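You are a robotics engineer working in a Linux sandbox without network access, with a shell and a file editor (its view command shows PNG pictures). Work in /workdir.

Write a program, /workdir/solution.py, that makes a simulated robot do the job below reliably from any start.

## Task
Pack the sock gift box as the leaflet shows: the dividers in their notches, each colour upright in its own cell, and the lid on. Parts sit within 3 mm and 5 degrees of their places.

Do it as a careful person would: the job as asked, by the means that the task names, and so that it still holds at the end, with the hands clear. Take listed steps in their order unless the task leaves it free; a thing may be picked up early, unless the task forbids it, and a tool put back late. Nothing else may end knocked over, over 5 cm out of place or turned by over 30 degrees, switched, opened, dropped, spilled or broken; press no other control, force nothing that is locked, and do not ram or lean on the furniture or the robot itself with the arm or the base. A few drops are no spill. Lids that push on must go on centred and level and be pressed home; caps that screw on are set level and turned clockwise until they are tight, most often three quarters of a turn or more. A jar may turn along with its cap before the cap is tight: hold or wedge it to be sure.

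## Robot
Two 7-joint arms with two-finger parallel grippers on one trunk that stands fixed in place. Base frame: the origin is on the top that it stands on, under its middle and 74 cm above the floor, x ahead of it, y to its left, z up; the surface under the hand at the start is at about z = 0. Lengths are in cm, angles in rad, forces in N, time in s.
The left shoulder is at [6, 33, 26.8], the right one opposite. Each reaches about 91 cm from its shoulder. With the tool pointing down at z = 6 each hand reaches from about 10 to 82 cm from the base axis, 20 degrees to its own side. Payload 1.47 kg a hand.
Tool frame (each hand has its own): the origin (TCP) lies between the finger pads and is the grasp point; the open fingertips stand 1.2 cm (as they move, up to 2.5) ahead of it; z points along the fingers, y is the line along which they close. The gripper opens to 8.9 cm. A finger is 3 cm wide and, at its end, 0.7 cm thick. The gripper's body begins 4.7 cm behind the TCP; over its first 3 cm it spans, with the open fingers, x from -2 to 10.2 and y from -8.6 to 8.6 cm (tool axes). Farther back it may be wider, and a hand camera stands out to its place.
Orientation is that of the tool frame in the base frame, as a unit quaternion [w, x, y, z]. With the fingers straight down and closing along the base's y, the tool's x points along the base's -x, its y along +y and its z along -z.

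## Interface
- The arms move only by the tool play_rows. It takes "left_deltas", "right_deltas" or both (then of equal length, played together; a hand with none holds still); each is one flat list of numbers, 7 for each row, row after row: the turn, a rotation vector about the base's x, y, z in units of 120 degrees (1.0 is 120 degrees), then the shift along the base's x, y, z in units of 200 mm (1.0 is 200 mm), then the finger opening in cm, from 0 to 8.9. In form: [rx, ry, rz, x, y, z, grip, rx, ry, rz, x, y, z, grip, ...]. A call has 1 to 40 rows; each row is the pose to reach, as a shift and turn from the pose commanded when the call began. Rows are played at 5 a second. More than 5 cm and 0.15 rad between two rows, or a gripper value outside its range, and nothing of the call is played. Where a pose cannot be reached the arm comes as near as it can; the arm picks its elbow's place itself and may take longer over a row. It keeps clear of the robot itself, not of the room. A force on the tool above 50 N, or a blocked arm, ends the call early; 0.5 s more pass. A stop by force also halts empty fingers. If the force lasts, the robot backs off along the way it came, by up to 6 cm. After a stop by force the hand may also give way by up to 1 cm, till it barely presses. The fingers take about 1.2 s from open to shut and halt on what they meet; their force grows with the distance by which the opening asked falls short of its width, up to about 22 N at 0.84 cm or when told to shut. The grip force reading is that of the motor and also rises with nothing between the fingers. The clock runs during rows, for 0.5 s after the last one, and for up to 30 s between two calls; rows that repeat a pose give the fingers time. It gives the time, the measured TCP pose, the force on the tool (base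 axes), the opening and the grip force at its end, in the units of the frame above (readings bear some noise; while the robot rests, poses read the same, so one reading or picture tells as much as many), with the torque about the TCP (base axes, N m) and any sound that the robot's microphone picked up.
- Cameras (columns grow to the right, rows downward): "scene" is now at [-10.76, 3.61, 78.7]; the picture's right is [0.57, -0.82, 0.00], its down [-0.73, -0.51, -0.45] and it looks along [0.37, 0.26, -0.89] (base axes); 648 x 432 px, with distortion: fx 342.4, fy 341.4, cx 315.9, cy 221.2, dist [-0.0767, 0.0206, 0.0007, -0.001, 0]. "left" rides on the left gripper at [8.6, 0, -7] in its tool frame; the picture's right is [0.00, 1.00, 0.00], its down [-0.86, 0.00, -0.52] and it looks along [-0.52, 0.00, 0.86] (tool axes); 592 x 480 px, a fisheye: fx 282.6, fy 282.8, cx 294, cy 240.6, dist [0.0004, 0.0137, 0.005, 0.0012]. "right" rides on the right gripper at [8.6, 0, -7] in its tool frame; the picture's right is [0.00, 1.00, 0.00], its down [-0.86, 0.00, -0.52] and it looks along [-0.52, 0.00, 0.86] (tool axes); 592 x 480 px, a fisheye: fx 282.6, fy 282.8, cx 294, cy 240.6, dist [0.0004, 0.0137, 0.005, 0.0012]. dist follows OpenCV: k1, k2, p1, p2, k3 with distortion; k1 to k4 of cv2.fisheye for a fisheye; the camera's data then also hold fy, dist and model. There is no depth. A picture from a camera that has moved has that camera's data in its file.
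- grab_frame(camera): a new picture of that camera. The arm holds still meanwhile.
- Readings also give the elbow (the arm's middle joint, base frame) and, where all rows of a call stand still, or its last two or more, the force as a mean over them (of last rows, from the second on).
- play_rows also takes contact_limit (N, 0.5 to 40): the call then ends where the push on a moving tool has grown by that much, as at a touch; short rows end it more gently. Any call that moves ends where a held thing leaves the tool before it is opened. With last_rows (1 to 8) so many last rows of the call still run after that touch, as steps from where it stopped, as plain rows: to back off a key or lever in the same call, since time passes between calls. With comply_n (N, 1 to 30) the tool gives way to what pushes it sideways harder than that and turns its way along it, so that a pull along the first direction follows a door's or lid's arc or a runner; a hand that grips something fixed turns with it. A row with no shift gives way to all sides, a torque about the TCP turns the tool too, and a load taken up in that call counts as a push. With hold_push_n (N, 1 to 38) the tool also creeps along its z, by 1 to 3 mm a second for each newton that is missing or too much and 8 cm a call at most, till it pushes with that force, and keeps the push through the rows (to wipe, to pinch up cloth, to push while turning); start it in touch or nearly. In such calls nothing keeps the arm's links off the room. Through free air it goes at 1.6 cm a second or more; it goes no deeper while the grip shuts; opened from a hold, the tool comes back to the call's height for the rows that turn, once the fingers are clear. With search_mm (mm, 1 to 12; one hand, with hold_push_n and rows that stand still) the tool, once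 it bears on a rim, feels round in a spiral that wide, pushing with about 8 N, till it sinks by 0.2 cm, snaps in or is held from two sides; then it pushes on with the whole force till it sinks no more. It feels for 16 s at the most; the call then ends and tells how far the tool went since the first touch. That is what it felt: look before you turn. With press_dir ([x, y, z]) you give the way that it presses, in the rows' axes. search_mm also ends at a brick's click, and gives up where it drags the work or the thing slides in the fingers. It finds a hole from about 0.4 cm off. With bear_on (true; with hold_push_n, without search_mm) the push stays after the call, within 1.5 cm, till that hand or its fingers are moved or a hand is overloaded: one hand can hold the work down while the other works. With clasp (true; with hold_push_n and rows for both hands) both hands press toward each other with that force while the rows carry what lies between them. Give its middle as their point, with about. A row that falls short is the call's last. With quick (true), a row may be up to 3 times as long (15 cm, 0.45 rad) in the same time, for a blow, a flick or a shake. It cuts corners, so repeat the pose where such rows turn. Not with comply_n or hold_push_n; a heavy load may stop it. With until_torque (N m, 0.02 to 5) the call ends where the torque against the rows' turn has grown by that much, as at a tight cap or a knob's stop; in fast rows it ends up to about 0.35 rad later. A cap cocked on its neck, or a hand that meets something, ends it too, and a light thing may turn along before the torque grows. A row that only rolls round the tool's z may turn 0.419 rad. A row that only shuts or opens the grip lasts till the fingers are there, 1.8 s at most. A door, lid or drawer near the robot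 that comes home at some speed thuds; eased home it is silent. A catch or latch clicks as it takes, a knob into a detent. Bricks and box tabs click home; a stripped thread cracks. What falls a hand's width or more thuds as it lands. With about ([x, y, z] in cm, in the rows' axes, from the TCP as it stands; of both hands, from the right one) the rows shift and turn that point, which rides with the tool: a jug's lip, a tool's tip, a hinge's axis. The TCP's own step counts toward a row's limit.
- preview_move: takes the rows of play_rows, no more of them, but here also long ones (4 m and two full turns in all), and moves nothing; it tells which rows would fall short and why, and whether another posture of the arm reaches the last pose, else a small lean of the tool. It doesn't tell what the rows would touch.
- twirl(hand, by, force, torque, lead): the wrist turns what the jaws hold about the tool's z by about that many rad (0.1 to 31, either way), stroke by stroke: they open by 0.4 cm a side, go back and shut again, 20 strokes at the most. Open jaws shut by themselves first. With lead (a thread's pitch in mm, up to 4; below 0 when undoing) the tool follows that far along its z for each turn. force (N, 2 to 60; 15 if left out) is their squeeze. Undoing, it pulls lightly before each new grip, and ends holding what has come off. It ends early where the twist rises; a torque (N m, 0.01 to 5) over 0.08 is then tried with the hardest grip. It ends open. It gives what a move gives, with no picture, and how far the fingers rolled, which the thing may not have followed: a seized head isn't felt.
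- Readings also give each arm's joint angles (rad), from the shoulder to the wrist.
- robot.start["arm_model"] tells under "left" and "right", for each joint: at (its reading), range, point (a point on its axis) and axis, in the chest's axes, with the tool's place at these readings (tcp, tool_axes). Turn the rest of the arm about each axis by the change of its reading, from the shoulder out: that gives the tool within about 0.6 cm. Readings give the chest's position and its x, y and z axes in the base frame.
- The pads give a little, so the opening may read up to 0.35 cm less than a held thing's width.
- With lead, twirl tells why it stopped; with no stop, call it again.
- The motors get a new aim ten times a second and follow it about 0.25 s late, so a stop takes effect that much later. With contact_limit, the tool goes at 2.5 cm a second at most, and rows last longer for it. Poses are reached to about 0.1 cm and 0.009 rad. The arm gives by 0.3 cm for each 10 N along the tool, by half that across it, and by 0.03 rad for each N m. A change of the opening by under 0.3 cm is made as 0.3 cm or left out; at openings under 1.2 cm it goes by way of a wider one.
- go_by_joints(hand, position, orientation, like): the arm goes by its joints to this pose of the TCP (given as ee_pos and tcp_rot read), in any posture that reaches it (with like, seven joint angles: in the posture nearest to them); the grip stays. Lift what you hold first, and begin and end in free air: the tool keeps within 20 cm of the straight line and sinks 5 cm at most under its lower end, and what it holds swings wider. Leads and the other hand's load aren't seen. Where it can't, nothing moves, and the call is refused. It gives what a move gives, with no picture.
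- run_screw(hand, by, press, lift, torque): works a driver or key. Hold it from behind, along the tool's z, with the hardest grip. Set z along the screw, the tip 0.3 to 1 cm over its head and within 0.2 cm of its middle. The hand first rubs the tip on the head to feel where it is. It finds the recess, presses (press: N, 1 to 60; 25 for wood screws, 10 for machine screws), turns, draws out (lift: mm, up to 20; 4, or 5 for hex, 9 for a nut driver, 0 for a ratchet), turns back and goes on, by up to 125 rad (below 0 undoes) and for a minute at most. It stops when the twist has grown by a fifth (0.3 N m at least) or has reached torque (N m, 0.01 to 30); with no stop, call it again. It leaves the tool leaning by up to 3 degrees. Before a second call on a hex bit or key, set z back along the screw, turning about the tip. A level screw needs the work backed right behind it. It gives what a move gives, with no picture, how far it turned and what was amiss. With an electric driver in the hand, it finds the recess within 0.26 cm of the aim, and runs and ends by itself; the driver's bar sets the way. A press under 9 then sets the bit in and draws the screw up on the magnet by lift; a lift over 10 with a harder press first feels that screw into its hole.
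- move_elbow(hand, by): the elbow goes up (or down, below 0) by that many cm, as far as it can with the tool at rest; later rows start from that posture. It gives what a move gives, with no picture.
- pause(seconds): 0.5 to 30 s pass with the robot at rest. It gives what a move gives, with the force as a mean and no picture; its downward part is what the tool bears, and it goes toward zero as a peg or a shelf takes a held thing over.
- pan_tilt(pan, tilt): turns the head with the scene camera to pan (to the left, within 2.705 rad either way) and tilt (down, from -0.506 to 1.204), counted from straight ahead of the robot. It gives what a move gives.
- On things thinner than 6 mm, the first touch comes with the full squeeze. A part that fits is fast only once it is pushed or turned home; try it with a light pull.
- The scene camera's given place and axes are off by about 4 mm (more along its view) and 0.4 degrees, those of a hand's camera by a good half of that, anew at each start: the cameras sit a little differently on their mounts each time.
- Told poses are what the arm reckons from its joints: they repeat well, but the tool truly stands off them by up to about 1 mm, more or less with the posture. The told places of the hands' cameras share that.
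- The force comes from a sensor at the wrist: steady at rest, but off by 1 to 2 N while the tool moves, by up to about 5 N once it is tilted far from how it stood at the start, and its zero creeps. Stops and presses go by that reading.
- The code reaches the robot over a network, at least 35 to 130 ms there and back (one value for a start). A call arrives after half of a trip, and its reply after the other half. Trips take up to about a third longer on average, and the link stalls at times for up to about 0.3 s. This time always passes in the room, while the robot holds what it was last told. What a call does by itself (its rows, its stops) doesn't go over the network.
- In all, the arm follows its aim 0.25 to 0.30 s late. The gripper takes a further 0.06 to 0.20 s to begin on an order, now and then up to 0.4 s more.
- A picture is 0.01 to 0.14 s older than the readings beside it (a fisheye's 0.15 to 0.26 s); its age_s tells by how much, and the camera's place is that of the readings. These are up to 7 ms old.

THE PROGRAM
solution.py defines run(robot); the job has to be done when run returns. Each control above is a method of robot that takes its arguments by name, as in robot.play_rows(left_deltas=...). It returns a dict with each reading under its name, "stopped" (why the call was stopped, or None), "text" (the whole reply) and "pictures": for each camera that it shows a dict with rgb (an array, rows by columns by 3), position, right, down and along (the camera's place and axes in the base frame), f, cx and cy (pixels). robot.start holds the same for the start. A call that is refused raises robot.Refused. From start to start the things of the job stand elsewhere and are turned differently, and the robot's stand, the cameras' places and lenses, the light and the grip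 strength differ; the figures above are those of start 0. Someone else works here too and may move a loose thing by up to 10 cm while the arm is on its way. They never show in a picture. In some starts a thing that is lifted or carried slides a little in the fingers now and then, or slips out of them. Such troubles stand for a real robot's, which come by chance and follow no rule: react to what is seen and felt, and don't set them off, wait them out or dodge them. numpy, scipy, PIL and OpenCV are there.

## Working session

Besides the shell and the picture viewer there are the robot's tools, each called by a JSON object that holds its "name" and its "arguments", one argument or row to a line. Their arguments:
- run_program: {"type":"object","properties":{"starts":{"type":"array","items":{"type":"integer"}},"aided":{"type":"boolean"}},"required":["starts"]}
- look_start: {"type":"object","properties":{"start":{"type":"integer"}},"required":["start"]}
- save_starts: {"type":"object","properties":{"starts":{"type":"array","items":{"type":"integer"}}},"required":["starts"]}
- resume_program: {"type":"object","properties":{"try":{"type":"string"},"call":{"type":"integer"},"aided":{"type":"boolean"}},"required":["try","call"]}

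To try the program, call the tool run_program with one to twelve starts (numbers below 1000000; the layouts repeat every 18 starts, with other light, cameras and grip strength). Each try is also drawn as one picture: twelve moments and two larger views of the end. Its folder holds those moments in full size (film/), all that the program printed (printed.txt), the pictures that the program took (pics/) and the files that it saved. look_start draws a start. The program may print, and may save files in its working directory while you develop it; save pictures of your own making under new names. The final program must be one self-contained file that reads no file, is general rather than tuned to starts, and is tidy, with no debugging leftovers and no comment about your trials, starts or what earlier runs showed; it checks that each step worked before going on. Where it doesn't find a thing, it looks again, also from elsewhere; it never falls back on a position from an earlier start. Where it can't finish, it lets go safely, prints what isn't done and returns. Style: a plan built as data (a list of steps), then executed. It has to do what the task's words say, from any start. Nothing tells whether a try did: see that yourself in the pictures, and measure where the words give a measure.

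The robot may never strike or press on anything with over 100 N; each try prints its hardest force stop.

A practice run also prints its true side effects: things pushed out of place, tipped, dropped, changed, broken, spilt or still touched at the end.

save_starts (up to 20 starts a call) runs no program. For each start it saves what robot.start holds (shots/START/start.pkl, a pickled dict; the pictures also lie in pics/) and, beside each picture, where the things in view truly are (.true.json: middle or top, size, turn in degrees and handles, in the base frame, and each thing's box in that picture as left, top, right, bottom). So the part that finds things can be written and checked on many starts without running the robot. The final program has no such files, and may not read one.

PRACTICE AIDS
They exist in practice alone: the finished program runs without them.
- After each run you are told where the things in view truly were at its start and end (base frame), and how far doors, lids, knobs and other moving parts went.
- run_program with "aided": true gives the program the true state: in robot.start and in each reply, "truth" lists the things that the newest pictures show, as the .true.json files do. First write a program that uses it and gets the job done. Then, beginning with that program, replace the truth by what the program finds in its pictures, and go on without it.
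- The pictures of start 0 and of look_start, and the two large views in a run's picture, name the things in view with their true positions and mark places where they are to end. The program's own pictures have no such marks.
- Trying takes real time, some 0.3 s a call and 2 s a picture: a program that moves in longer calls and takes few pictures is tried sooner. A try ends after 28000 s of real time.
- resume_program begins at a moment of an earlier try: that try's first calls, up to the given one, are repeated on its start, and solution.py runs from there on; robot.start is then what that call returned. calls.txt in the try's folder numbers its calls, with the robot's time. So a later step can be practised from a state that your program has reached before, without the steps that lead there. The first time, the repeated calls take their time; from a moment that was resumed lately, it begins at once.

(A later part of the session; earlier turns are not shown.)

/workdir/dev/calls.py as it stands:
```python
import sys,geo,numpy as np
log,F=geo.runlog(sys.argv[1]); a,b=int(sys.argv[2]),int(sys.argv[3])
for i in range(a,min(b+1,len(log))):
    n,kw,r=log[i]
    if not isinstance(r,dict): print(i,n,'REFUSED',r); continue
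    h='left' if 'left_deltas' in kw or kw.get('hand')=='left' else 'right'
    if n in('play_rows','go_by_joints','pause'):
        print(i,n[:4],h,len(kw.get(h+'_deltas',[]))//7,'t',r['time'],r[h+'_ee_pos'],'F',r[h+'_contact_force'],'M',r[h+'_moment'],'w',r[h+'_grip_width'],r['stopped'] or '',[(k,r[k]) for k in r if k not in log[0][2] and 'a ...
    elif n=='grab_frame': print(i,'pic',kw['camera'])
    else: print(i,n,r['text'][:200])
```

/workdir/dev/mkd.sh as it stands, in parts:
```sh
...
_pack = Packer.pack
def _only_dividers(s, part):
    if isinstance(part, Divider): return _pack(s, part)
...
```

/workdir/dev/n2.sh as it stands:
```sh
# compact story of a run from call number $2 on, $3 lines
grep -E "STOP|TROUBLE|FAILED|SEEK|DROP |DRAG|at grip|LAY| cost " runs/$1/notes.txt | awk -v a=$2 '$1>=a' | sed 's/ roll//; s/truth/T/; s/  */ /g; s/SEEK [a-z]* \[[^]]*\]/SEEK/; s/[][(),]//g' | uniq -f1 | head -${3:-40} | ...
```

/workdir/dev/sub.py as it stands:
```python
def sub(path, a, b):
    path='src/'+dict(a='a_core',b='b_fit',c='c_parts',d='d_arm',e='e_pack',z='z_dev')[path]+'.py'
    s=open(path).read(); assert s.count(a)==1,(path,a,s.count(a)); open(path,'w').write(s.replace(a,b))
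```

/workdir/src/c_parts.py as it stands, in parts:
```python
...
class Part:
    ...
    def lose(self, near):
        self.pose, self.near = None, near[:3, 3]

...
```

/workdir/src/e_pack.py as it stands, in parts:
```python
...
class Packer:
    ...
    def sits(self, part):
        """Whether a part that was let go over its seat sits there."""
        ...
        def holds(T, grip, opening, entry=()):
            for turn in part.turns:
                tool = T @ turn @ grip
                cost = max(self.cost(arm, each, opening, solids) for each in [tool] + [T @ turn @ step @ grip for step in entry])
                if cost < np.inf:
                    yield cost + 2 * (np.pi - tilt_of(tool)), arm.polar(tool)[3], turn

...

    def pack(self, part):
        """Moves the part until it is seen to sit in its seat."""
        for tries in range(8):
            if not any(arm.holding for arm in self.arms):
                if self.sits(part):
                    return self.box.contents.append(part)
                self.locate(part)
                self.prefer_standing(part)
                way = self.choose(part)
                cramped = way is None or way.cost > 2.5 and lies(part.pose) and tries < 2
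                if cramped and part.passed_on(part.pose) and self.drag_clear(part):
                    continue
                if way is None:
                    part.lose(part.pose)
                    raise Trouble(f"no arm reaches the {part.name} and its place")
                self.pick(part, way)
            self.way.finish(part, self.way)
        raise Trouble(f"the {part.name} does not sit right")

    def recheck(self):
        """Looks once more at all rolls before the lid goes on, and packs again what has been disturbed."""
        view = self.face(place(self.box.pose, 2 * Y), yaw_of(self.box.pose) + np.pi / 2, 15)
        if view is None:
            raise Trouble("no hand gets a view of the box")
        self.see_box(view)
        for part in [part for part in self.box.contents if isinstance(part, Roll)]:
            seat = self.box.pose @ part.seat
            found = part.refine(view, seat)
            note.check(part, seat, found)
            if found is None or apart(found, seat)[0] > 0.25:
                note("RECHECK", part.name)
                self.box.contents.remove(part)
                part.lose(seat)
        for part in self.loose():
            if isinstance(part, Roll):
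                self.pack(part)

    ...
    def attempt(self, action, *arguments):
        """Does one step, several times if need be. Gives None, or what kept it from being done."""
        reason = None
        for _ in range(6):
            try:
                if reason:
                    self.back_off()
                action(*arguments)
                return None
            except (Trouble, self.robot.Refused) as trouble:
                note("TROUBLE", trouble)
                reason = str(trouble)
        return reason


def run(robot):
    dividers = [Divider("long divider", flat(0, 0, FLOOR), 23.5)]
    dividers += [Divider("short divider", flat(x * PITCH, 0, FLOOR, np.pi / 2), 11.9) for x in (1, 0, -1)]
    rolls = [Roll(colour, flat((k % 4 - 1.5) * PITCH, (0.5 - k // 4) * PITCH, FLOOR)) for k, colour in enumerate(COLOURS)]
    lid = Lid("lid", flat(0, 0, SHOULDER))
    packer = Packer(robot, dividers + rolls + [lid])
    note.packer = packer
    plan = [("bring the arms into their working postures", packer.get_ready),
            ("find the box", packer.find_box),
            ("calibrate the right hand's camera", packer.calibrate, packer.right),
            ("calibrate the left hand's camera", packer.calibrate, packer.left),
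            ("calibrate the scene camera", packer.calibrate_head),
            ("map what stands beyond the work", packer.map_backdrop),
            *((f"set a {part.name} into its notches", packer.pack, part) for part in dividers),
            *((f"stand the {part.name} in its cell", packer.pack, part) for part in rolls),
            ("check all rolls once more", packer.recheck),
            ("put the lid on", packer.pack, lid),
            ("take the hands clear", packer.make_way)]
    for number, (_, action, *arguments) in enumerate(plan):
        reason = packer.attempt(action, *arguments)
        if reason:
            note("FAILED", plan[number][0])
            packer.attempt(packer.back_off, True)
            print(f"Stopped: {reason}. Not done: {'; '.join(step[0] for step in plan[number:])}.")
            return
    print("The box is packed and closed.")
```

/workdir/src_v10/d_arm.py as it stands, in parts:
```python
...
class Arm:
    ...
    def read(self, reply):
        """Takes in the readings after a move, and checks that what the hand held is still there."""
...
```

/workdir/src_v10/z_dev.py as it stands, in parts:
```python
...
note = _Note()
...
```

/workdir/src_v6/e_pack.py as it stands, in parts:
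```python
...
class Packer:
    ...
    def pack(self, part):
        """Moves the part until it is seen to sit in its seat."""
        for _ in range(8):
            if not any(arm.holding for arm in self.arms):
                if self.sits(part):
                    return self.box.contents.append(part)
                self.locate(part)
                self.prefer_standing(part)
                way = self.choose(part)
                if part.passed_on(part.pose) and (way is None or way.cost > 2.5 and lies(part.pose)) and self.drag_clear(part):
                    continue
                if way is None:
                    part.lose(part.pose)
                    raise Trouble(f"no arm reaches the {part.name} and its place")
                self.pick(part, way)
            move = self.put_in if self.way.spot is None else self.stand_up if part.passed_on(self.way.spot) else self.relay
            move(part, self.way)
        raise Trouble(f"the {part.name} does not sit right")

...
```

```bash
cd /workdir && grep -E "STOP|TROUBLE|FAILED|SEEK|DROP |DRAG|at grip|LAY| cost |SLIP" runs/042_start93/notes.txt | awk '$1>=140' | sed 's/ roll//; s/truth/T/; s/  */ /g; s/SEEK [a-z]* \[[^]]*\]/SEEK/; s/[][(),]//g' | uniq -f1 | head -60 | cut -c1-120
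```

```text
167 red right cost 1.2 after 1
176 DROP red 1 4 39.31 -6.09 14.3
177 SLIP red right 39.31 -6.09 14.3 
177 TROUBLE the red slipped from the fingers
193 SEEK 34.69 0.51 2.4  90 T 34.7 0.8 2.4 -169.0 90
208 SEEK 35.06 0.67 2.4  90 T 34.7 0.8 2.4 -169.0 90
215 red left cost 2.2 relay 
217 red left cost 0.0 relay 
221 red left cost 1.0 relay 
223 red left cost 0.0 relay 
223 LAY None None
223 DRAG  1. -5. right 0.0
237 SEEK 35.57 -2.94 2.4  90 T 35.6 -2.7 2.4 -168.0 90
248 SEEK 35.62 -2.93 2.4  90 T 35.6 -2.7 2.4 -168.0 90
256 red left cost 2.2 relay 
258 red left cost 0.0 relay 
262 red left cost 1.0 relay 
264 red left cost 0.0 relay 
264 LAY None None
264 DRAG  0. -1. right 0.0
264 TROUBLE no arm reaches the red and its place
281 SEEK 35.5  -2.95 2.4  90 T 35.6 -2.7 2.4 -168.0 90
293 SEEK 35.54 -2.93 2.4  90 T 35.6 -2.7 2.4 -168.0 90
300 red left cost 2.2 relay 
302 red left cost 0.0 relay 
306 red left cost 1.0 relay 
308 red left cost 0.0 relay 
308 LAY None None
308 DRAG  0. -1. right 0.0
308 TROUBLE no arm reaches the red and its place
325 SEEK 35.5  -2.93 2.4  90 T 35.6 -2.7 2.4 -168.0 90
334 SEEK 35.53 -2.94 2.4  90 T 35.6 -2.7 2.4 -168.0 90
341 red left cost 2.2 relay 
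343 red left cost 0.0 relay 
347 red left cost 1.0 relay 
349 red left cost 0.0 relay 
349 LAY None None
349 DRAG  0. -1. right 0.0
349 TROUBLE no arm reaches the red and its place
366 SEEK 35.54 -2.92 2.4  90 T 35.6 -2.7 2.4 -168.0 90
375 SEEK 35.53 -2.92 2.4  90 T 35.6 -2.7 2.4 -168.0 90
382 red left cost 2.2 relay 
384 red left cost 0.0 relay 
388 red left cost 1.0 relay 
390 red left cost 0.0 relay 
390 LAY None None
390 DRAG  0. -1. right 0.0
390 TROUBLE no arm reaches the red and its place
403 SEEK 35.54 -2.94 2.4  90 T 35.6 -2.7 2.4 -168.0 90
412 SEEK 35.95 -2.88 2.4  90 T 35.6 -2.7 2.4 -168.0 90
419 red left cost 2.2 relay 
421 red left cost 0.0 relay 
425 red left cost 1.0 relay 
427 red left cost 0.0 relay 
427 LAY None None
427 DRAG  0. -2. right 0.0
451 SEEK 35.58 -4.37 2.4  90 T 35.6 -4.2 2.4 -168.0 90
463 SEEK 35.63 -4.39 2.4  90 T 35.6 -4.2 2.4 -168.0 90
470 red left cost 2.2 relay 
473 red right cost 7.2 relay after 1
```

```bash
cd /workdir && grep -E "STOP|TROUBLE|FAILED|SEEK|DROP |DRAG|at grip|LAY| cost |SLIP" runs/042_start93/notes.txt | awk '$1>=470' | sed 's/ roll//; s/truth/T/; s/  */ /g; s/SEEK [a-z]* \[[^]]*\]/SEEK/; s/[][(),]//g' | uniq -f1 | head -60 | cut -c1-120; python dev/calls.py 42_93 474 530 | grep -v -E "pic|preview" | cut -c1-190
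```

```text
470 red left cost 2.2 relay 
473 red right cost 7.2 relay after 1
473 LAY None 12.4 'relay'
473 DRAG 0. 0. right 0.0
499 SEEK 21.56 34.09 2.4  90 T 21.7 34.0 2.4 -21.0 90
514 SEEK 21.61 34.11 2.4  90 T 21.7 34.0 2.4 -21.0 90
517 red left cost 2.5 relay 
525 SLIP red left 11.19 62.57 22.03
525 TROUBLE the red slipped from the fingers
525 FAILED stand the red in its cell
474 play right 17 t 875.0 [33.65, -4.79, 17.01] F [-0.3, 0.3, 0.8] M [-0.05, 0.01, -0.02] w 7.17  
475 play right 18 t 879.2 [33.72, -4.85, 9.37] F [-0.5, 0.2, 0.4] M [-0.02, -0.04, -0.01] w 7.17  
476 play right 10 t 881.8 [33.68, -4.78, 5.84] F [-0.3, 0.4, 1.5] M [-0.07, 0.06, -0.03] w 7.17  
477 play right 7 t 883.7 [34.91, -4.52, 3.69] F [-0.3, 0.2, 0.9] M [-0.04, 0.02, -0.01] w 7.17  
478 play right 3 t 885.5 [34.9, -4.51, 3.72] F [-0.4, 0.5, 0.6] M [-0.03, -0.01, -0.02] w 4.76  
479 play right 11 t 888.3 [34.85, -4.55, 11.54] F [-0.7, 0.3, 0.3] M [-0.06, -0.05, -0.03] w 4.76  
480 play right 27 t 894.3 [22.37, 33.86, 11.63] F [-0.3, 0.3, 0.0] M [-0.05, -0.05, 0.01] w 4.76  
481 play right 11 t 897.4 [22.36, 33.85, 6.35] F [-0.5, 0.5, 0.3] M [-0.08, -0.1, 0.01] w 4.76  
482 play right 20 t 901.2 [22.39, 33.9, 3.86] F [-0.3, 0.1, 0.8] M [-0.1, -0.04, 0.02] w 4.76 stopped in row 16 (right hand): the force on the tool changed by as much as was asked; the comma
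483 play right 3 t 902.6 [22.4, 33.9, 3.86] F [-0.5, 0.5, 0.2] M [-0.07, -0.08, 0.01] w 5.13  
484 play right 3 t 904.1 [22.4, 33.9, 3.86] F [-0.1, 0.4, 0.4] M [-0.06, -0.03, 0.02] w 6.26  
485 play right 8 t 906.3 [22.4, 33.89, 12.85] F [-0.3, 0.6, 0.2] M [-0.08, -0.04, 0.02] w 6.26  
487 play right 39 t 914.8 [36.91, -41.3, 27.99] F [-0.2, 0.6, 0.4] M [-0.08, -0.02, 0.01] w 0.0  
488 go_b right 0 t 919.0 [36.86, -41.33, 28.01] F [-0.8, 0.4, 0.8] M [-0.07, -0.11, 0.0] w 0.0  
490 play left 18 t 923.2 [20.86, 31.18, 20.94] F [0.1, -0.3, 0.0] M [0.04, 0.04, 0.01] w 0.0  
493 play left 18 t 927.5 [11.17, 62.53, 21.98] F [-0.2, -0.6, -0.1] M [0.08, 0.0, 0.0] w 0.0  
495 play right 36 t 935.4 [20.88, 31.08, 20.99] F [-0.2, 0.6, 0.6] M [-0.09, -0.03, 0.0] w 0.0  
498 play right 14 t 938.9 [20.89, 31.13, 21.0] F [-0.5, 0.3, 0.3] M [-0.04, -0.08, 0.0] w 0.0  
500 play right 36 t 949.9 [36.87, -41.23, 28.0] F [-0.2, 0.7, 0.2] M [-0.1, -0.02, 0.0] w 0.0  
502 play left 15 t 953.5 [22.61, 37.04, 21.01] F [-0.3, -0.6, -0.3] M [0.08, -0.01, 0.01] w 0.0  
506 play left 18 t 957.9 [22.63, 37.03, 20.98] F [-0.3, -0.4, -0.4] M [0.05, -0.03, 0.0] w 0.0  
515 play left 18 t 967.9 [11.2, 62.55, 21.99] F [-0.4, -0.3, -1.0] M [0.04, -0.04, 0.0] w 0.0  
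518 play left 17 t 973.0 [21.97, 32.77, 16.98] F [-0.5, -0.3, -0.8] M [0.05, -0.03, 0.0] w 7.17  
519 play left 19 t 977.5 [21.96, 32.79, 8.98] F [-0.3, -0.5, -0.5] M [0.06, 0.0, -0.01] w 7.17  
520 play left 9 t 979.8 [21.95, 32.72, 5.51] F [-0.3, -0.2, -0.2] M [0.04, 0.0, 0.0] w 7.17  
521 play left 8 t 982.0 [21.37, 33.04, 3.1] F [-0.2, -0.3, -0.8] M [0.04, 0.01, 0.01] w 7.17  
523 play left 3 t 984.0 [21.39, 33.03, 3.12] F [-0.1, -0.3, -0.7] M [0.04, 0.04, 0.01] w 4.76  
524 play left 11 t 986.8 [21.42, 33.02, 10.87] F [-0.4, -0.5, -1.0] M [0.07, 0.0, -0.01] w 4.76  
525 play left 18 t 990.7 [11.19, 62.57, 22.03] F [-0.3, -0.5, -0.7] M [0.07, -0.02, 0.0] w 2.45 stopped in row 18 (left hand): the held thing left the tool; the commanded pose is now the mea
526 paus right 0 t 992.8 [36.87, -41.25, 28.0] F [-0.8, 0.4, 0.4] M [-0.06, -0.11, 0.0] w 0.0  
527 play left 3 t 994.0 [11.19, 62.55, 22.02] F [0.0, -0.3, -0.5] M [0.04, 0.03, 0.0] w 0.0  
528 play right 3 t 995.2 [36.87, -41.25, 28.0] F [-0.8, 0.7, 0.4] M [-0.1, -0.11, 0.0] w 0.0  
```

```bash
cd /workdir && python - <<'E'
exec(open('dev/sub.py').read())
sub('e','''    def pack(self, part):
        """Moves the part until it is seen to sit in its seat."""''','''    def pack(self, part, may_wait=False):
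        """Moves the part until it is seen to sit in its seat. One that may wait is left for now if it is hemmed in on the table."""''')
sub('e','''                if way is None:
                    part.lose(part.pose)
                    raise''','''                if way is None and may_wait and not self.box.holds(part.pose):
                    note("WAIT", part.name)
                    return
                if way is None:
                    part.lose(part.pose)
                    raise''')
sub('e','''                if self.sits(part):
                    return self.box.contents.append(part)''','''                if self.sits(part):
                    self.box.contents.append(part)
                    return''')
sub('e','''and packs again what has been disturbed."""''','''and packs those that have waited or been disturbed."""''')
sub('e','''        for _ in range(6):
            try:''','''        for _ in range(8):
            try:''')
sub('e','''in its cell", packer.pack, part) for''','''in its cell", packer.pack, part, True) for''')
sub('e','''"check all rolls once more"''','''"see that every roll stands in its cell"''')
E
sed -i 's/def _only_dividers(s, part):/def _only_dividers(s, part, *a):/' dev/mkd.sh; sed -i 's/|LAY| cost /|LAY|WAIT|SLIP| cost /' dev/n2.sh
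grep -n "def recheck" -A 22 src/e_pack.py; sh dev/mk.sh "[(range(4,12),4,.05)]" 1400
```

```text
618:    def recheck(self):
619-        """Looks once more at all rolls before the lid goes on, and packs those that have waited or been disturbed."""
620-        view = self.face(place(self.box.pose, 2 * Y), yaw_of(self.box.pose) + np.pi / 2, 15)
621-        if view is None:
622-            raise Trouble("no hand gets a view of the box")
623-        self.see_box(view)
624-        for part in [part for part in self.box.contents if isinstance(part, Roll)]:
625-            seat = self.box.pose @ part.seat
626-            found = part.refine(view, seat)
627-            note.check(part, seat, found)
628-            if found is None or apart(found, seat)[0] > 0.25:
629-                note("RECHECK", part.name)
630-                self.box.contents.remove(part)
631-                part.lose(seat)
632-        for part in self.loose():
633-            if isinstance(part, Roll):
634-                self.pack(part)
635-
636-    def back_off(self, for_good=False):
637-        """Takes the arms to their rest. A part is kept in hand through one trouble; else it is put back."""
638-        self.robot.pause(seconds=1.5)
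639-        for arm in self.arms:
640-            arm.move(arm.aim)
```

{"name": "run_program", "arguments": {
  "starts": [93,94,95,96,97,98,99,34],
  "aided": true
}}

```text
start 93: the program crashed; ended at 2617 s after 1408 calls; force stops 0; side effects: none; picture: runs/043_start93/film.png
truly, at the start (base frame, cm): sock box middle [23.2, 15.5, 2.2], turned -95.0 degrees; long divider middle [35.5, 44.6, 3.1], turned -92.0 degrees; short divider middle [25.3, 44.9, 3.1], turned -92.0 degrees; short divider middle [28.7, 44.8, 3.1], turned -92.0 degrees; short divider middle [32.1, 44.7, 3.1], turned -92.0 degrees; red sock roll middle [37.0, -20.8, 3.1], turned -75.0 degrees; orange sock roll middle [9.0, -8.1, 3.1], turned -51.0 degrees; yellow sock roll middle [40.1, -12.5, 3.1], turned 22.0 degrees; green sock roll middle [21.1, -2.5, 3.1], turned 43.0 degrees; white sock roll middle [29.9, -1.4, 3.1], turned 96.0 degrees; blue sock roll middle [42.1, -1.3, 3.1], turned 170.0 degrees; pink sock roll middle [21.3, -12.9, 3.1], turned 169.0 degrees; purple sock roll middle [30.0, -12.8, 3.1], turned -115.0 degrees; sock box lid middle [40.4, 17.7, 3.2], turned -91.0 degrees; leaflet middle [60.6, 12.4, 13.3], turned -90.0 degrees; slotted block middle [30.4, 44.7, 1.2], turned -92.0 degrees
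truly, at the end (base frame, cm): sock box middle [22.1, 15.8, 2.2], turned -96.0 degrees; long divider middle [22.1, 15.8, 2.3], turned -96.0 degrees; short divider middle [22.7, 21.6, 2.3], turned 174.0 degrees; short divider middle [21.6, 10.1, 2.3], turned 174.0 degrees; short divider middle [22.1, 15.8, 2.3], turned 174.0 degrees; red sock roll middle [28.8, -6.6, 2.4], turned 82.0 degrees; orange sock roll middle [25.3, 18.4, 3.5], turned -40.0 degrees; yellow sock roll middle [24.7, 12.6, 3.5], turned -108.0 degrees; green sock roll middle [24.1, 6.9, 3.5], turned 51.0 degrees; white sock roll middle [20.1, 24.8, 3.5], turned 141.0 degrees; blue sock roll middle [19.5, 19.0, 3.5], turned 59.0 degrees; pink sock roll middle [18.9, 13.1, 3.5], turned -152.0 degrees; purple sock roll middle [18.4, 7.4, 3.5], turned -77.0 degrees; sock box lid middle [40.4, 17.7, 3.2], turned -91.0 degrees; taped stock carton middle [58.0, -36.0, 6.5], turned -88.0 degrees; slotted block middle [30.4, 44.7, 1.2], turned -91.0 degrees
cpu 260
Traceback (most recent call last):
  File "solution.py", line 1852, in run
    _run(r)
    ~~~~^^^
  File "solution.py", line 1792, in run
    reason = packer.attempt(action, *arguments)
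  File "solution.py", line 1765, in attempt
    action(*arguments)
    ~~~~~~^^^^^^^^^^^^
  File "solution.py", line 1740, in recheck
    self.pack(part)
    ~~~~~~~~~^^^^^^
  File "solution.py", line 1708, in pack
    self.locate(part)
    ~~~~~~~~~~~^^^^^^
  File "solution.py", line 1307, in locate
    self.seek(part, part.near)
    ~~~~~~~~~^^^^^^^^^^^^^^^^^
  File "solution.py", line 1288, in seek
    fresh = [view for view in (self.face(site, heading) for heading in headings) if view]
                              ^^^^^^^^^^^^^^^^^^^^^^^^^^^^^^^^^^^^^^^^^^^^^^^^^^
  File "solution.py", line 1288, in <genexpr>
    fresh = [view for view in (self.face(site, heading) for heading in headings) if view]
                               ~~~~~~~~~^^^^^^^^^^^^^^^
  File "solution.py", line 1278, in face
    arm.move(*arm.over(tool, height))
    ~~~~~~~~^^^^^^^^^^^^^^^^^^^^^^^^^
  File "solution.py", line 1038, in move
    reply = self.robot.play_rows(**self.rows(batch), **({"contact_limit": touch} if touch else {}))
  File "solution.py", line 1839, in call
    if len(s._log) > note.limit: raise SystemError('too many calls')
                                 ^^^^^^^^^^^^^^^^^^^^^^^^^^^^^^^^^^^
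SystemError: too many calls

start 94: the program ran to its end; ended at 1536 s after 761 calls; force stops 0; side effects: none; picture: runs/043_start94/film.png
truly, at the start (base frame, cm): sock box middle [25.5, 20.0, 2.2], turned -90.0 degrees; long divider middle [23.4, 45.3, 3.1], turned -72.0 degrees; short divider middle [13.7, 42.2, 3.1], turned -72.0 degrees; short divider middle [17.0, 43.2, 3.1], turned -72.0 degrees; short divider middle [20.2, 44.3, 3.1], turned -72.0 degrees; red sock roll middle [30.4, -15.7, 3.1], turned -75.0 degrees; orange sock roll middle [21.1, -14.2, 3.1], turned -61.0 degrees; yellow sock roll middle [45.9, -3.4, 3.1], turned -8.0 degrees; green sock roll middle [11.8, 1.7, 3.1], turned 17.0 degrees; white sock roll middle [26.4, 2.1, 3.1], turned 125.0 degrees; blue sock roll middle [44.6, 8.3, 3.1], turned 142.0 degrees; pink sock roll middle [21.7, -5.9, 3.1], turned -171.0 degrees; purple sock roll middle [35.1, -8.0, 3.1], turned -115.0 degrees; sock box lid middle [42.2, 27.2, 3.2], turned -97.0 degrees; leaflet middle [62.6, 16.7, 13.3], turned -90.0 degrees; taped stock carton middle [58.0, -31.0, 6.5], turned -88.0 degrees
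truly, at the end (base frame, cm): sock box middle [24.5, 19.6, 2.2], turned -90.0 degrees; long divider middle [24.5, 19.6, 2.3], turned -90.0 degrees; short divider middle [24.5, 19.7, 2.3], turned -180.0 degrees; short divider middle [24.5, 25.5, 2.3], turned -180.0 degrees; short divider middle [24.5, 13.8, 2.3], turned -180.0 degrees; red sock roll middle [27.4, 28.4, 3.5], turned -93.0 degrees; orange sock roll middle [27.4, 22.6, 3.5], turned -45.0 degrees; yellow sock roll middle [27.5, 16.8, 3.5], turned -78.0 degrees; green sock roll middle [27.5, 11.0, 3.5], turned -43.0 degrees; white sock roll middle [21.6, 28.4, 3.5], turned 140.0 degrees; blue sock roll middle [21.6, 22.6, 3.5], turned -26.0 degrees; pink sock roll middle [21.7, 16.8, 3.5], turned -161.0 degrees; purple sock roll middle [21.7, 11.0, 3.5], turned -84.0 degrees; sock box lid middle [24.5, 19.7, 6.2], turned -90.0 degrees; slotted block middle [18.6, 43.7, 1.2], turned -72.0 degrees; taped stock carton middle [58.0, -31.0, 6.5], turned -88.0 degrees
The box is packed and closed.
cpu 122

start 95: the program ran to its end; ended at 1856 s after 1034 calls; force stops 0; side effects: none; picture: runs/043_start95/film.png
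truly, at the start (base frame, cm): sock box middle [26.6, 31.3, 2.2], turned -91.0 degrees; long divider middle [38.3, 61.4, 3.1], turned -87.0 degrees; short divider middle [28.1, 60.9, 3.1], turned -87.0 degrees; short divider middle [31.5, 61.0, 3.1], turned -87.0 degrees; short divider middle [34.9, 61.2, 3.1], turned -87.0 degrees; red sock roll middle [34.5, -4.4, 3.1], turned -105.0 degrees; orange sock roll middle [24.3, -4.9, 3.1], turned -23.0 degrees; yellow sock roll middle [47.5, 3.9, 3.1], turned -15.0 degrees; green sock roll middle [10.6, 15.4, 3.1], turned 30.0 degrees; white sock roll middle [26.8, 11.7, 3.1], turned 98.0 degrees; blue sock roll middle [40.7, 13.7, 3.1], turned 123.0 degrees; pink sock roll middle [15.9, 3.2, 3.1], turned 155.0 degrees; purple sock roll middle [37.0, 5.3, 3.1], turned -126.0 degrees; sock box lid middle [42.5, 32.0, 3.2], turned -90.0 degrees; leaflet middle [61.0, 29.9, 13.3], turned -90.0 degrees; slotted block middle [33.2, 61.1, 1.2], turned -87.0 degrees
truly, at the end (base frame, cm): sock box middle [25.8, 31.9, 2.2], turned -91.0 degrees; long divider middle [25.8, 31.9, 2.3], turned -91.0 degrees; short divider middle [25.9, 37.7, 2.3], turned 179.0 degrees; short divider middle [25.7, 26.1, 2.3], turned 179.0 degrees; short divider middle [25.8, 31.9, 2.3], turned -1.0 degrees; red sock roll middle [28.8, 40.7, 3.5], turned -17.0 degrees; orange sock roll middle [28.7, 34.6, 3.5], turned -9.0 degrees; yellow sock roll middle [28.7, 29.0, 3.5], turned 15.0 degrees; green sock roll middle [28.6, 23.2, 3.5], turned 24.0 degrees; white sock roll middle [23.0, 40.6, 3.5], turned 172.0 degrees; blue sock roll middle [23.0, 34.8, 3.5], turned 164.0 degrees; pink sock roll middle [22.8, 29.0, 3.5], turned 145.0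 degrees; purple sock roll middle [22.6, 23.2, 3.5], turned 153.0 degrees; sock box lid middle [25.8, 31.9, 6.2], turned -91.0 degrees; slotted block middle [33.3, 61.1, 1.2], turned -87.0 degrees; taped stock carton middle [58.0, -21.0, 6.5], turned -88.0 degrees
The box is packed and closed.
cpu 104

start 96: the program ran to its end; ended at 1083 s after 513 calls; force stops 0; side effects: none; picture: runs/043_start96/film.png
truly, at the start (base frame, cm): sock box middle [24.2, 20.1, 2.2], turned -80.0 degrees; long divider middle [22.9, 46.3, 3.1], turned -126.0 degrees; short divider middle [14.7, 52.3, 3.1], turned -126.0 degrees; short divider middle [17.4, 50.3, 3.1], turned -126.0 degrees; short divider middle [20.2, 48.3, 3.1], turned -126.0 degrees; red sock roll middle [35.9, -16.5, 3.1], turned -72.0 degrees; orange sock roll middle [27.2, -14.8, 3.1], turned -59.0 degrees; yellow sock roll middle [47.8, -1.6, 3.1], turned 7.0 degrees; green sock roll middle [10.2, 2.8, 3.1], turned 73.0 degrees; white sock roll middle [29.5, 2.6, 3.1], turned 95.0 degrees; blue sock roll middle [43.7, 7.8, 3.1], turned 165.0 degrees; pink sock roll middle [11.9, -8.0, 3.1], turned 155.0 degrees; purple sock roll middle [30.0, -5.6, 3.1], turned -105.0 degrees; sock box lid middle [42.3, 25.3, 3.2], turned -90.0 degrees; leaflet middle [61.9, 18.4, 13.3], turned -91.0 degrees; slotted block middle [18.8, 49.3, 1.2], turned -126.0 degrees
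truly, at the end (base frame, cm): sock box middle [24.4, 20.1, 2.2], turned -79.0 degrees; long divider middle [24.5, 20.1, 2.3], turned 101.0 degrees; short divider middle [23.4, 25.8, 2.3], turned -169.0 degrees; short divider middle [24.5, 20.1, 2.3], turned -169.0 degrees; short divider middle [25.6, 14.5, 2.3], turned -169.0 degrees; red sock roll middle [25.7, 29.2, 3.5], turned -81.0 degrees; orange sock roll middle [26.7, 23.5, 3.5], turned -33.0 degrees; yellow sock roll middle [27.9, 17.9, 3.5], turned -13.0 degrees; green sock roll middle [29.0, 12.2, 3.5], turned 8.0 degrees; white sock roll middle [19.9, 28.1, 3.5], turned 127.0 degrees; blue sock roll middle [21.0, 22.4, 3.5], turned -175.0 degrees; pink sock roll middle [22.1, 16.7, 3.5], turned 150.0 degrees; purple sock roll middle [23.3, 11.0, 3.5], turned -79.0 degrees; sock box lid middle [24.5, 20.1, 6.2], turned -79.0 degrees; slotted block middle [18.8, 49.3, 1.2], turned -126.0 degrees; taped stock carton middle [58.0, -31.0, 6.5], turned -88.0 degrees
The box is packed and closed.
cpu 42

start 97: the program ran to its end; ended at 2513 s after 1313 calls; force stops 0; side effects: none; picture: runs/043_start97/film.png
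truly, at the start (base frame, cm): sock box middle [25.0, 21.0, 2.2], turned -97.0 degrees; long divider middle [22.1, 49.5, 3.1], turned -53.0 degrees; short divider middle [14.0, 43.3, 3.1], turned -53.0 degrees; short divider middle [16.7, 45.3, 3.1], turned -53.0 degrees; short divider middle [19.4, 47.4, 3.1], turned -53.0 degrees; red sock roll middle [33.0, -14.2, 3.1], turned -95.0 degrees; orange sock roll middle [21.9, -14.0, 3.1], turned -79.0 degrees; yellow sock roll middle [45.8, -7.0, 3.1], turned 2.0 degrees; green sock roll middle [21.1, 2.8, 3.1], turned 58.0 degrees; white sock roll middle [29.5, 2.0, 3.1], turned 93.0 degrees; blue sock roll middle [42.7, 1.7, 3.1], turned 121.0 degrees; pink sock roll middle [14.0, -6.6, 3.1], turned -143.0 degrees; purple sock roll middle [30.0, -6.5, 3.1], turned -121.0 degrees; sock box lid middle [41.9, 20.9, 3.2], turned -93.0 degrees; leaflet middle [61.3, 20.3, 13.3], turned -90.0 degrees; slotted block middle [18.0, 46.4, 1.2], turned -53.0 degrees
truly, at the end (base frame, cm): sock box middle [23.9, 20.7, 2.2], turned -97.0 degrees; long divider middle [23.9, 20.7, 2.3], turned -97.0 degrees; short divider middle [23.3, 14.9, 2.3], turned 174.0 degrees; short divider middle [24.0, 20.6, 2.3], turned 173.0 degrees; short divider middle [24.6, 26.4, 2.3], turned 173.0 degrees; red sock roll middle [27.8, 28.9, 3.5], turned -62.0 degrees; orange sock roll middle [27.2, 23.1, 3.5], turned -45.0 degrees; yellow sock roll middle [26.5, 17.5, 3.5], turned 25.0 degrees; green sock roll middle [25.7, 11.7, 3.5], turned 51.0 degrees; white sock roll middle [22.3, 1.3, 2.4], turned -89.0 degrees; blue sock roll middle [42.7, 1.7, 3.1], turned 121.0 degrees; pink sock roll middle [14.0, -6.6, 3.1], turned -143.0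 degrees; purple sock roll middle [30.0, -6.5, 3.1], turned -121.0 degrees; sock box lid middle [41.9, 20.9, 3.2], turned -93.0 degrees; slotted block middle [18.0, 46.4, 1.2], turned -53.0 degrees; taped stock carton middle [58.0, -31.0, 6.5], turned -88.0 degrees
Stopped: the white roll slipped from the fingers. Not done: stand the white roll in its cell; stand the blue roll in its cell; stand the pink roll in its cell; stand the purple roll in its cell; see that every roll stands in its cell; put the lid on; take the hands clear.
cpu 256

start 98: the program ran to its end; ended at 1755 s after 852 calls; force stops 0; side effects: none; picture: runs/043_start98/film.png
truly, at the start (base frame, cm): sock box middle [25.2, 23.9, 2.2], turned -90.0 degrees; long divider middle [24.5, 52.2, 3.1], turned -111.0 degrees; short divider middle [15.0, 55.8, 3.1], turned -111.0 degrees; short divider middle [18.2, 54.6, 3.1], turned -111.0 degrees; short divider middle [21.4, 53.4, 3.1], turned -111.0 degrees; red sock roll middle [36.5, -10.5, 3.1], turned -94.0 degrees; orange sock roll middle [17.3, -13.4, 3.1], turned -69.0 degrees; yellow sock roll middle [43.8, -1.4, 3.1], turned -4.0 degrees; green sock roll middle [11.9, 10.5, 3.1], turned 69.0 degrees; white sock roll middle [24.5, 6.5, 3.1], turned 94.0 degrees; blue sock roll middle [44.4, 12.5, 3.1], turned 119.0 degrees; pink sock roll middle [32.2, 6.7, 3.1], turned -173.0 degrees; purple sock roll middle [26.7, -4.9, 3.1], turned -97.0 degrees; sock box lid middle [40.9, 31.9, 3.2], turned -87.0 degrees; leaflet middle [60.6, 18.8, 13.3], turned -89.0 degrees; slotted block middle [19.8, 54.0, 1.2], turned -111.0 degrees
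truly, at the end (base frame, cm): sock box middle [24.2, 23.3, 2.2], turned -89.0 degrees; long divider middle [24.2, 23.3, 2.3], turned 91.0 degrees; short divider middle [24.1, 29.1, 2.3], turned -179.0 degrees; short divider middle [24.2, 23.3, 2.3], turned -179.0 degrees; short divider middle [24.3, 17.5, 2.3], turned 1.0 degrees; red sock roll middle [27.1, 32.0, 3.5], turned -7.0 degrees; orange sock roll middle [27.0, 26.3, 3.5], turned -40.0 degrees; yellow sock roll middle [27.5, 20.8, 3.5], turned -10.0 degrees; green sock roll middle [27.5, 14.2, 3.5], turned 48.0 degrees; white sock roll middle [22.7, 3.5, 2.4], turned -85.0 degrees; blue sock roll middle [44.4, 12.5, 3.1], turned 119.0 degrees; pink sock roll middle [32.2, 6.7, 3.1], turned -173.0 degrees; purple sock roll middle [26.7, -4.9, 3.1], turned -97.0 degrees; sock box lid middle [41.1, 32.3, 3.2], turned -87.0 degrees; slotted block middle [19.9, 54.0, 1.2], turned -111.0 degrees; taped stock carton middle [58.0, -26.0, 6.5], turned -88.0 degrees
Stopped: the left hand met something. Not done: stand the white roll in its cell; stand the blue roll in its cell; stand the pink roll in its cell; stand the purple roll in its cell; see that every roll stands in its cell; put the lid on; take the hands clear.
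cpu 120

start 99: the program ran to its end; ended at 1840 s after 889 calls; force stops 0; side effects: none; picture: runs/043_start99/film.png
truly, at the start (base frame, cm): sock box middle [24.8, 21.5, 2.2], turned -92.0 degrees; long divider middle [33.2, 49.3, 3.1], turned -117.0 degrees; short divider middle [24.0, 53.9, 3.1], turned -117.0 degrees; short divider middle [27.1, 52.3, 3.1], turned -117.0 degrees; short divider middle [30.1, 50.8, 3.1], turned -117.0 degrees; red sock roll middle [30.3, -16.5, 3.1], turned -116.0 degrees; orange sock roll middle [19.0, -14.9, 3.1], turned -44.0 degrees; yellow sock roll middle [38.8, -6.8, 3.1], turned 6.0 degrees; green sock roll middle [21.8, 3.0, 3.1], turned 62.0 degrees; white sock roll middle [30.0, 1.5, 3.1], turned 98.0 degrees; blue sock roll middle [41.7, 1.5, 3.1], turned 149.0 degrees; pink sock roll middle [18.4, -6.0, 3.1], turned -131.0 degrees; purple sock roll middle [27.7, -7.8, 3.1], turned -108.0 degrees; sock box lid middle [41.8, 19.9, 3.2], turned -83.0 degrees; gift box middle [60.0, 71.0, 14.0], turned -82.0 degrees; leaflet middle [62.6, 18.1, 13.3], turned -90.0 degrees
truly, at the end (base frame, cm): sock box middle [23.7, 21.1, 2.2], turned -92.0 degrees; long divider middle [23.8, 21.1, 2.3], turned -92.0 degrees; short divider middle [23.9, 27.0, 2.3], turned 178.0 degrees; short divider middle [23.8, 21.1, 2.3], turned 178.0 degrees; short divider middle [23.6, 15.3, 2.3], turned 178.0 degrees; red sock roll middle [27.0, 29.8, 3.5], turned -73.0 degrees; orange sock roll middle [26.7, 23.9, 3.5], turned -30.0 degrees; yellow sock roll middle [26.6, 18.2, 3.5], turned 33.0 degrees; green sock roll middle [23.5, 2.6, 2.4], turned -2.0 degrees; white sock roll middle [21.2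, 29.9, 3.5], turned -110.0 degrees; blue sock roll middle [20.9, 24.0, 3.5], turned 129.0 degrees; pink sock roll middle [20.7, 18.4, 3.5], turned -118.0 degrees; purple sock roll middle [20.5, 12.5, 3.5], turned -80.0 degrees; sock box lid middle [42.5, 20.0, 3.2], turned -82.0 degrees; slotted block middle [28.6, 51.6, 1.2], turned -117.0 degrees; taped stock carton middle [58.0, -31.0, 6.5], turned -88.0 degrees
Stopped: the left hand met something. Not done: see that every roll stands in its cell; put the lid on; take the hands clear.
cpu 139

start 34: the program ran to its end; ended at 1299 s after 632 calls; force stops 0; side effects: none; picture: runs/043_start34/film.png
truly, at the start (base frame, cm): sock box middle [23.9, 20.1, 2.2], turned -91.0 degrees; long divider middle [27.1, 45.8, 3.1], turned -82.0 degrees; short divider middle [17.0, 44.4, 3.1], turned -82.0 degrees; short divider middle [20.3, 44.9, 3.1], turned -82.0 degrees; short divider middle [23.7, 45.4, 3.1], turned -82.0 degrees; red sock roll middle [32.9, -18.4, 3.1], turned -77.0 degrees; orange sock roll middle [13.2, -3.3, 3.1], turned -58.0 degrees; yellow sock roll middle [46.0, -7.0, 3.1], turned 30.0 degrees; green sock roll middle [8.9, 10.1, 3.1], turned 27.0 degrees; white sock roll middle [22.6, 2.5, 3.1], turned 117.0 degrees; blue sock roll middle [38.0, 1.5, 3.1], turned 145.0 degrees; pink sock roll middle [21.2, -7.4, 3.1], turned 161.0 degrees; purple sock roll middle [30.3, -8.1, 3.1], turned -118.0 degrees; sock box lid middle [41.1, 19.4, 3.2], turned -96.0 degrees; leaflet middle [61.1, 20.6, 13.3], turned -87.0 degrees; slotted block middle [22.0, 45.1, 1.2], turned -82.0 degrees
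truly, at the end (base frame, cm): sock box middle [22.8, 19.6, 2.2], turned -92.0 degrees; long divider middle [22.8, 19.6, 2.3], turned -92.0 degrees; short divider middle [23.0, 25.4, 2.3], turned 178.0 degrees; short divider middle [22.8, 19.6, 2.3], turned 178.0 degrees; short divider middle [22.7, 13.9, 2.3], turned 178.0 degrees; red sock roll middle [26.0, 28.2, 3.5], turned -30.0 degrees; orange sock roll middle [25.8, 22.4, 3.5], turned 0.0 degrees; yellow sock roll middle [25.7, 16.6, 3.5], turned 112.0 degrees; green sock roll middle [25.4, 10.9, 3.5], turned 74.0 degrees; white sock roll middle [20.2, 28.4, 3.5], turned 146.0 degrees; blue sock roll middle [19.9, 22.6, 3.5], turned -171.0 degrees; pink sock roll middle [19.9, 16.9, 3.5], turned 174.0 degrees; purple sock roll middle [19.7, 11.0, 3.5], turned -89.0 degrees; sock box lid middle [22.8, 19.6, 6.2], turned -92.0 degrees; slotted block middle [22.0, 45.1, 1.2], turned -82.0 degrees; taped stock carton middle [58.0, -31.0, 6.5], turned -88.0 degrees
The box is packed and closed.
cpu 81
```

```bash
cd /workdir && f(){ echo "== $1"; grep -E "STOP|TROUBLE|FAILED|SEEK|DROP |DRAG|at grip|LAY| cost |SLIP|WAIT" runs/043_start$1/notes.txt | awk -v a=$2 '$1>=a' | sed 's/ roll//; s/truth/T/; s/  */ /g; s/SEEK [a-z]* \[[^]]*\]/SEEK/; s/[][(),]//g; s/divider//' | uniq -f1 | grep -v -E "cost .* relay" | awk '!($2=="SEEK"&&p=="SEEK"){print l} {l=$0;p=$2} END{print l}' | head -$3 | cut -c1-90; }; f 98 400 45; f 99 440 50
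```

```text
== 98

406 white right cost 2.3 
414 DROP white 1 2 24.04 19.36 14.49
415 SLIP white right 24.04 19.36 14.49
415 TROUBLE the white slipped from the fingers
445 SEEK 21.48 19.54 5.54 44 T 21.4 19.7 5.3 22.0 137
449 white right cost 1.4 
456 LAY None 5.8 'relay' 16.4 'relay'
473 white right cost 1.4 
476 TROUBLE the white is not where it was
507 SEEK 24.02 3.75 3.18 179 T 23.9 3.8 3.1 89.0 180
520 LAY None 8.6 'relay'
560 SEEK 22.66 3.48 2.4  90 T 22.7 3.5 2.4 -85.0 90
574 LAY 5.2 'stand_up' 8.1 'relay'
574 DRAG -2. 0. left 0.0
576 TROUBLE the left hand met something
609 SEEK 22.68 3.48 2.4  90 T 22.7 3.5 2.4 -85.0 90
633 LAY None 15.3 'relay'
633 DRAG -2. 0. left 0.0
636 TROUBLE the left hand met something
669 SEEK 22.7  3.47 2.4  90 T 22.7 3.5 2.4 -85.0 90
683 LAY 5.2 'stand_up' 8.1 'relay'
683 DRAG -2. 0. left 0.0
685 TROUBLE the left hand met something
718 SEEK 22.67 3.48 2.4  90 T 22.7 3.5 2.4 -85.0 90
732 LAY 5.2 'stand_up' 8.1 'relay'
732 DRAG -2. 0. left 0.0
734 TROUBLE the left hand met something
767 SEEK 22.69 3.49 2.4  90 T 22.7 3.5 2.4 -85.0 90
781 LAY 5.2 'stand_up' 8.1 'relay'
781 DRAG -2. 0. left 0.0
783 TROUBLE the left hand met something
816 SEEK 22.68 3.5  2.4  90 T 22.7 3.5 2.4 -85.0 90
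837 LAY None 13.2 'relay'
837 DRAG -2. 0. left 0.0
840 TROUBLE the left hand met something
840 FAILED stand the white in its cell
== 99

450 SEEK 33.65 14.84 3.1  0 T 34.2 14.7 3.1 176.0 0
453 blue right cost 3.0 
477 pink right cost 1.8 after 3
501 purple right cost 1.1 after 3
537 SEEK 26.85 29.72 3.5  0 T 27.0 29.7 3.5 -73.0 0
541 red left cost 3.4 after 1
567 LAY None 8.9 'relay'
567 DRAG  0. -3. left 0.0
569 TROUBLE the left hand met something
604 SEEK 23.51 2.76 2.4  90 T 23.5 2.6 2.4 -2.0 90
611 LAY None 7.7 'relay'
611 DRAG  0. -3. left 0.0
613 TROUBLE the left hand met something
648 SEEK 23.5  2.78 2.4  90 T 23.5 2.6 2.4 -2.0 90
652 DRAG  0. -3. left 0.0
654 TROUBLE the left hand met something
689 SEEK 23.49 2.77 2.4  90 T 23.5 2.6 2.4 -2.0 90
694 DRAG  0. -3. left 0.0
696 TROUBLE the left hand met something
733 SEEK 23.52 2.76 2.4  90 T 23.5 2.6 2.4 -2.0 90
740 LAY None 7.7 'relay'
740 DRAG  0. -3. left 0.0
742 TROUBLE the left hand met something
777 SEEK 23.51 2.76 2.4  90 T 23.5 2.6 2.4 -2.0 90
781 DRAG  0. -3. left 0.0
783 TROUBLE the left hand met something
820 SEEK 23.53 2.74 2.4  90 T 23.5 2.6 2.4 -2.0 90
827 LAY None 7.7 'relay'
827 DRAG  0. -3. left 0.0
829 TROUBLE the left hand met something
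866 SEEK 23.52 2.75 2.4  90 T 23.5 2.6 2.4 -2.0 90
873 LAY None 7.7 'relay'
873 DRAG  0. -3. left 0.0
875 TROUBLE the left hand met something
875 FAILED see that every stands in its cell
```

```bash
cd /workdir && python dev/calls.py 43_98 575 576 j | cut -c1-420; python dev/calls.py 43_99 568 569 j | cut -c1-420; f(){ echo "== $1"; grep -E "STOP|TROUBLE|FAILED|SEEK|DROP |DRAG|at grip|LAY| cost |SLIP|WAIT" runs/043_start$1/notes.txt | awk -v a=$2 '$1>=a' | sed 's/ roll//; s/truth/T/; s/  */ /g; s/SEEK [a-z]* \[[^]]*\]/SEEK/; s/[][(),]//g; s/divider//' | uniq -f1 | grep -v -E "cost .* relay" | awk '!($2=="SEEK"&&p=="SEEK"){print l} {l=$0;p=$2} END{print l}' | head -$3 | cut -c1-90; }; declare -f f > dev/story.sh; f 97 500 60;  f 93 900 40
```

```text
575 play left 28 t 1236.9 [22.65, 3.51, 17.04] F [0.1, 0.0, 0.0] M [0.01, 0.02, -0.01] w 0.0   [3.032, -0.501, -1.653, 2.098, 2.567, -1.075, 1.74]
576 play left 13 t 1239.5 [22.83, 3.34, 12.72] F [-0.2, -0.2, -0.1] M [0.04, -0.03, 0.0] w 0.0  [('left hand out of reach, approached as far as the arm can', 'row 10 (row 10: joint 1 at its end (1 is at the shoulder); short by 0.6 cm and 0.017 rad)')] [3.061, -0.806, -1.562, 2.213, 2.218, -1.143, 2.072]
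568 play left 29 t 1162.3 [23.53, 2.8, 16.97] F [0.1, 0.2, 0.3] M [-0.04, 0.02, 0.0] w 0.0   [3.047, -0.654, -1.587, 2.086, 2.416, -1.159, 0.183]
569 play left 13 t 1164.0 [23.65, 2.62, 15.17] F [0.3, 0.4, 0.3] M [-0.05, 0.04, -0.01] w 0.0  [('left hand out of reach, approached as far as the arm can', 'row 5 (row 5: joint 1 at its end (1 is at the shoulder); short by 0.6 cm and 0.017 rad)')] [3.061, -0.759, -1.566, 2.126, 2.299, -1.175, 0.288]
== 97

508 SEEK 22.59 28.8  5.35 40 T 22.5 29.0 5.2 -79.0 138
513 white right cost 1.1 after 1
531 LAY None 5.4 'relay' None
552 white right cost 1.1 after 1
555 TROUBLE the white is not where it was
587 SEEK 21.99 1.17 3.19 179 T 22.0 1.2 3.1 -89.0 180
597 LAY None 12.3 'relay'
630 SEEK 15.44 0.97 2.4  90 T 15.5 1.0 2.4 -89.0 90
638 LAY None 9.2 'relay'
638 DRAG -2. 2. left 0.0
680 SEEK 22.02 0.73 2.4  90 T 22.1 0.7 2.4 -88.0 90
693 LAY None 11.1 'relay'
729 SEEK 22.14 0.73 2.4  90 T 22.0 0.7 2.4 91.0 90
742 LAY None 11.1 'relay'
781 SEEK 22.13 0.99 2.4  90 T 22.2 1.0 2.4 -88.0 90
786 TROUBLE the left arm was stopped on its way
822 SEEK 22.11 1.01 2.4  90 T 22.2 1.0 2.4 -88.0 90
845 LAY None 11.7 'relay'
845 DRAG 0. 0. left 0.0
882 SEEK 22.14 1.48 2.4  90 T 22.0 1.4 2.4 92.0 90
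892 at grip -0. 0. 6.2
892 TROUBLE the white is not between the fingers as expected
918 LAY None 13.5 'relay'
918 DRAG 0. 0. left 0.0
957 SEEK 22.13 1.19 2.4  90 T 22.2 1.2 2.4 -88.0 90
977 LAY None 13.5 'relay'
977 DRAG 0. 0. left 0.0
1014 SEEK 22.23 1.28 2.4  90 T 22.1 1.2 2.4 92.0 90
1018 TROUBLE the left arm was stopped on its way
1051 SEEK 22.24 1.27 2.4  90 T 22.1 1.2 2.4 92.0 90
1067 LAY None 14.7 'relay'
1067 DRAG 0. 0. left 0.0
1104 SEEK 22.13 1.23 2.4  90 T 22.2 1.2 2.4 -88.0 90
1120 LAY None 14.7 'relay'
1120 DRAG 0. 0. left 0.0
1126 SLIP white right 21.59 1.22 9.16
1126 TROUBLE the white slipped from the fingers
1158 SEEK 22.06 1.26 2.4  90 T 22.2 1.3 2.4 -88.0 90
1174 LAY None 14.7 'relay'
1174 DRAG 0. 0. left 0.0
1210 SEEK 22.17 1.18 2.4  90 T 22.1 1.2 2.4 92.0 90
1222 LAY 5.3 'stand_up' 9.3 'relay'
1222 DRAG 0. 0. left 0.0
1227 at grip -0. 0. 6.2
1227 TROUBLE the white is not between the fingers as expected
1246 LAY None 16.5 'relay'
1246 DRAG 0. 0. left 0.0
1283 SEEK 22.17 1.29 2.4  90 T 22.3 1.3 2.4 -89.0 90
1296 LAY None 16.5 'relay'
1296 DRAG 0. 0. left 0.0
1302 SLIP white right 21.65 1.32 11.67
1302 TROUBLE the white slipped from the fingers
1302 FAILED stand the white in its cell
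== 93

911 SEEK 23.45 34.19 2.4  90 T 23.5 34.0 2.4 -22.0 90
945 yellow right cost 1.1 
948 TROUBLE the yellow is not where it was
972 SEEK  38.14 -10.02 3.14 179 T 38.0 -10.0 3.1 57.0 180
987 LAY None 13.6 'relay'
1026 SEEK  10.73 -14.  2.4  90 T 10.8 -14.0 2.4 -108.0 90
1042 LAY None 7.6 'relay'
1042 DRAG 0. 0. left 0.4103523675682913
1084 SEEK 23.57 34.18 2.4  90 T 23.6 34.2 2.4 -22.0 90
1119 yellow right cost 1.1 
1143 green right cost 1.1 after 3
1164 white right cost 1.2 
1186 blue right cost 2.1 
1209 pink right cost 2.3 
1217 DROP pink 1 5 21.09 7.17 14.29
1218 SLIP pink right 21.09 7.17 14.29
1218 TROUBLE the pink slipped from the fingers
1232 SEEK 22.58 -0.34 3.1  0 T 22.5 -0.2 3.1 -178.0 0
1236 pink right cost 1.8 
1259 purple right cost 1.8 
1267 DROP purple 1 5 20.71 5.08 14.28
1268 SLIP purple right 20.71 5.08 14.28
1268 TROUBLE the purple slipped from the fingers
1284 SEEK 26.65 -0.35 3.1  0 T 26.6 -0.3 3.1 -86.0 0
1289 purple right cost 1.8 after 1
1334 LAY None None
1334 DRAG 0. 0. left 0.0
1334 TROUBLE no arm reaches the red and its place
1366 SEEK 28.96 -6.65 2.4  90 T 28.8 -6.6 2.4 82.0 90
1388 LAY None None
1388 DRAG 0. 0. left 0.0
1388 TROUBLE no arm reaches the red and its place
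```

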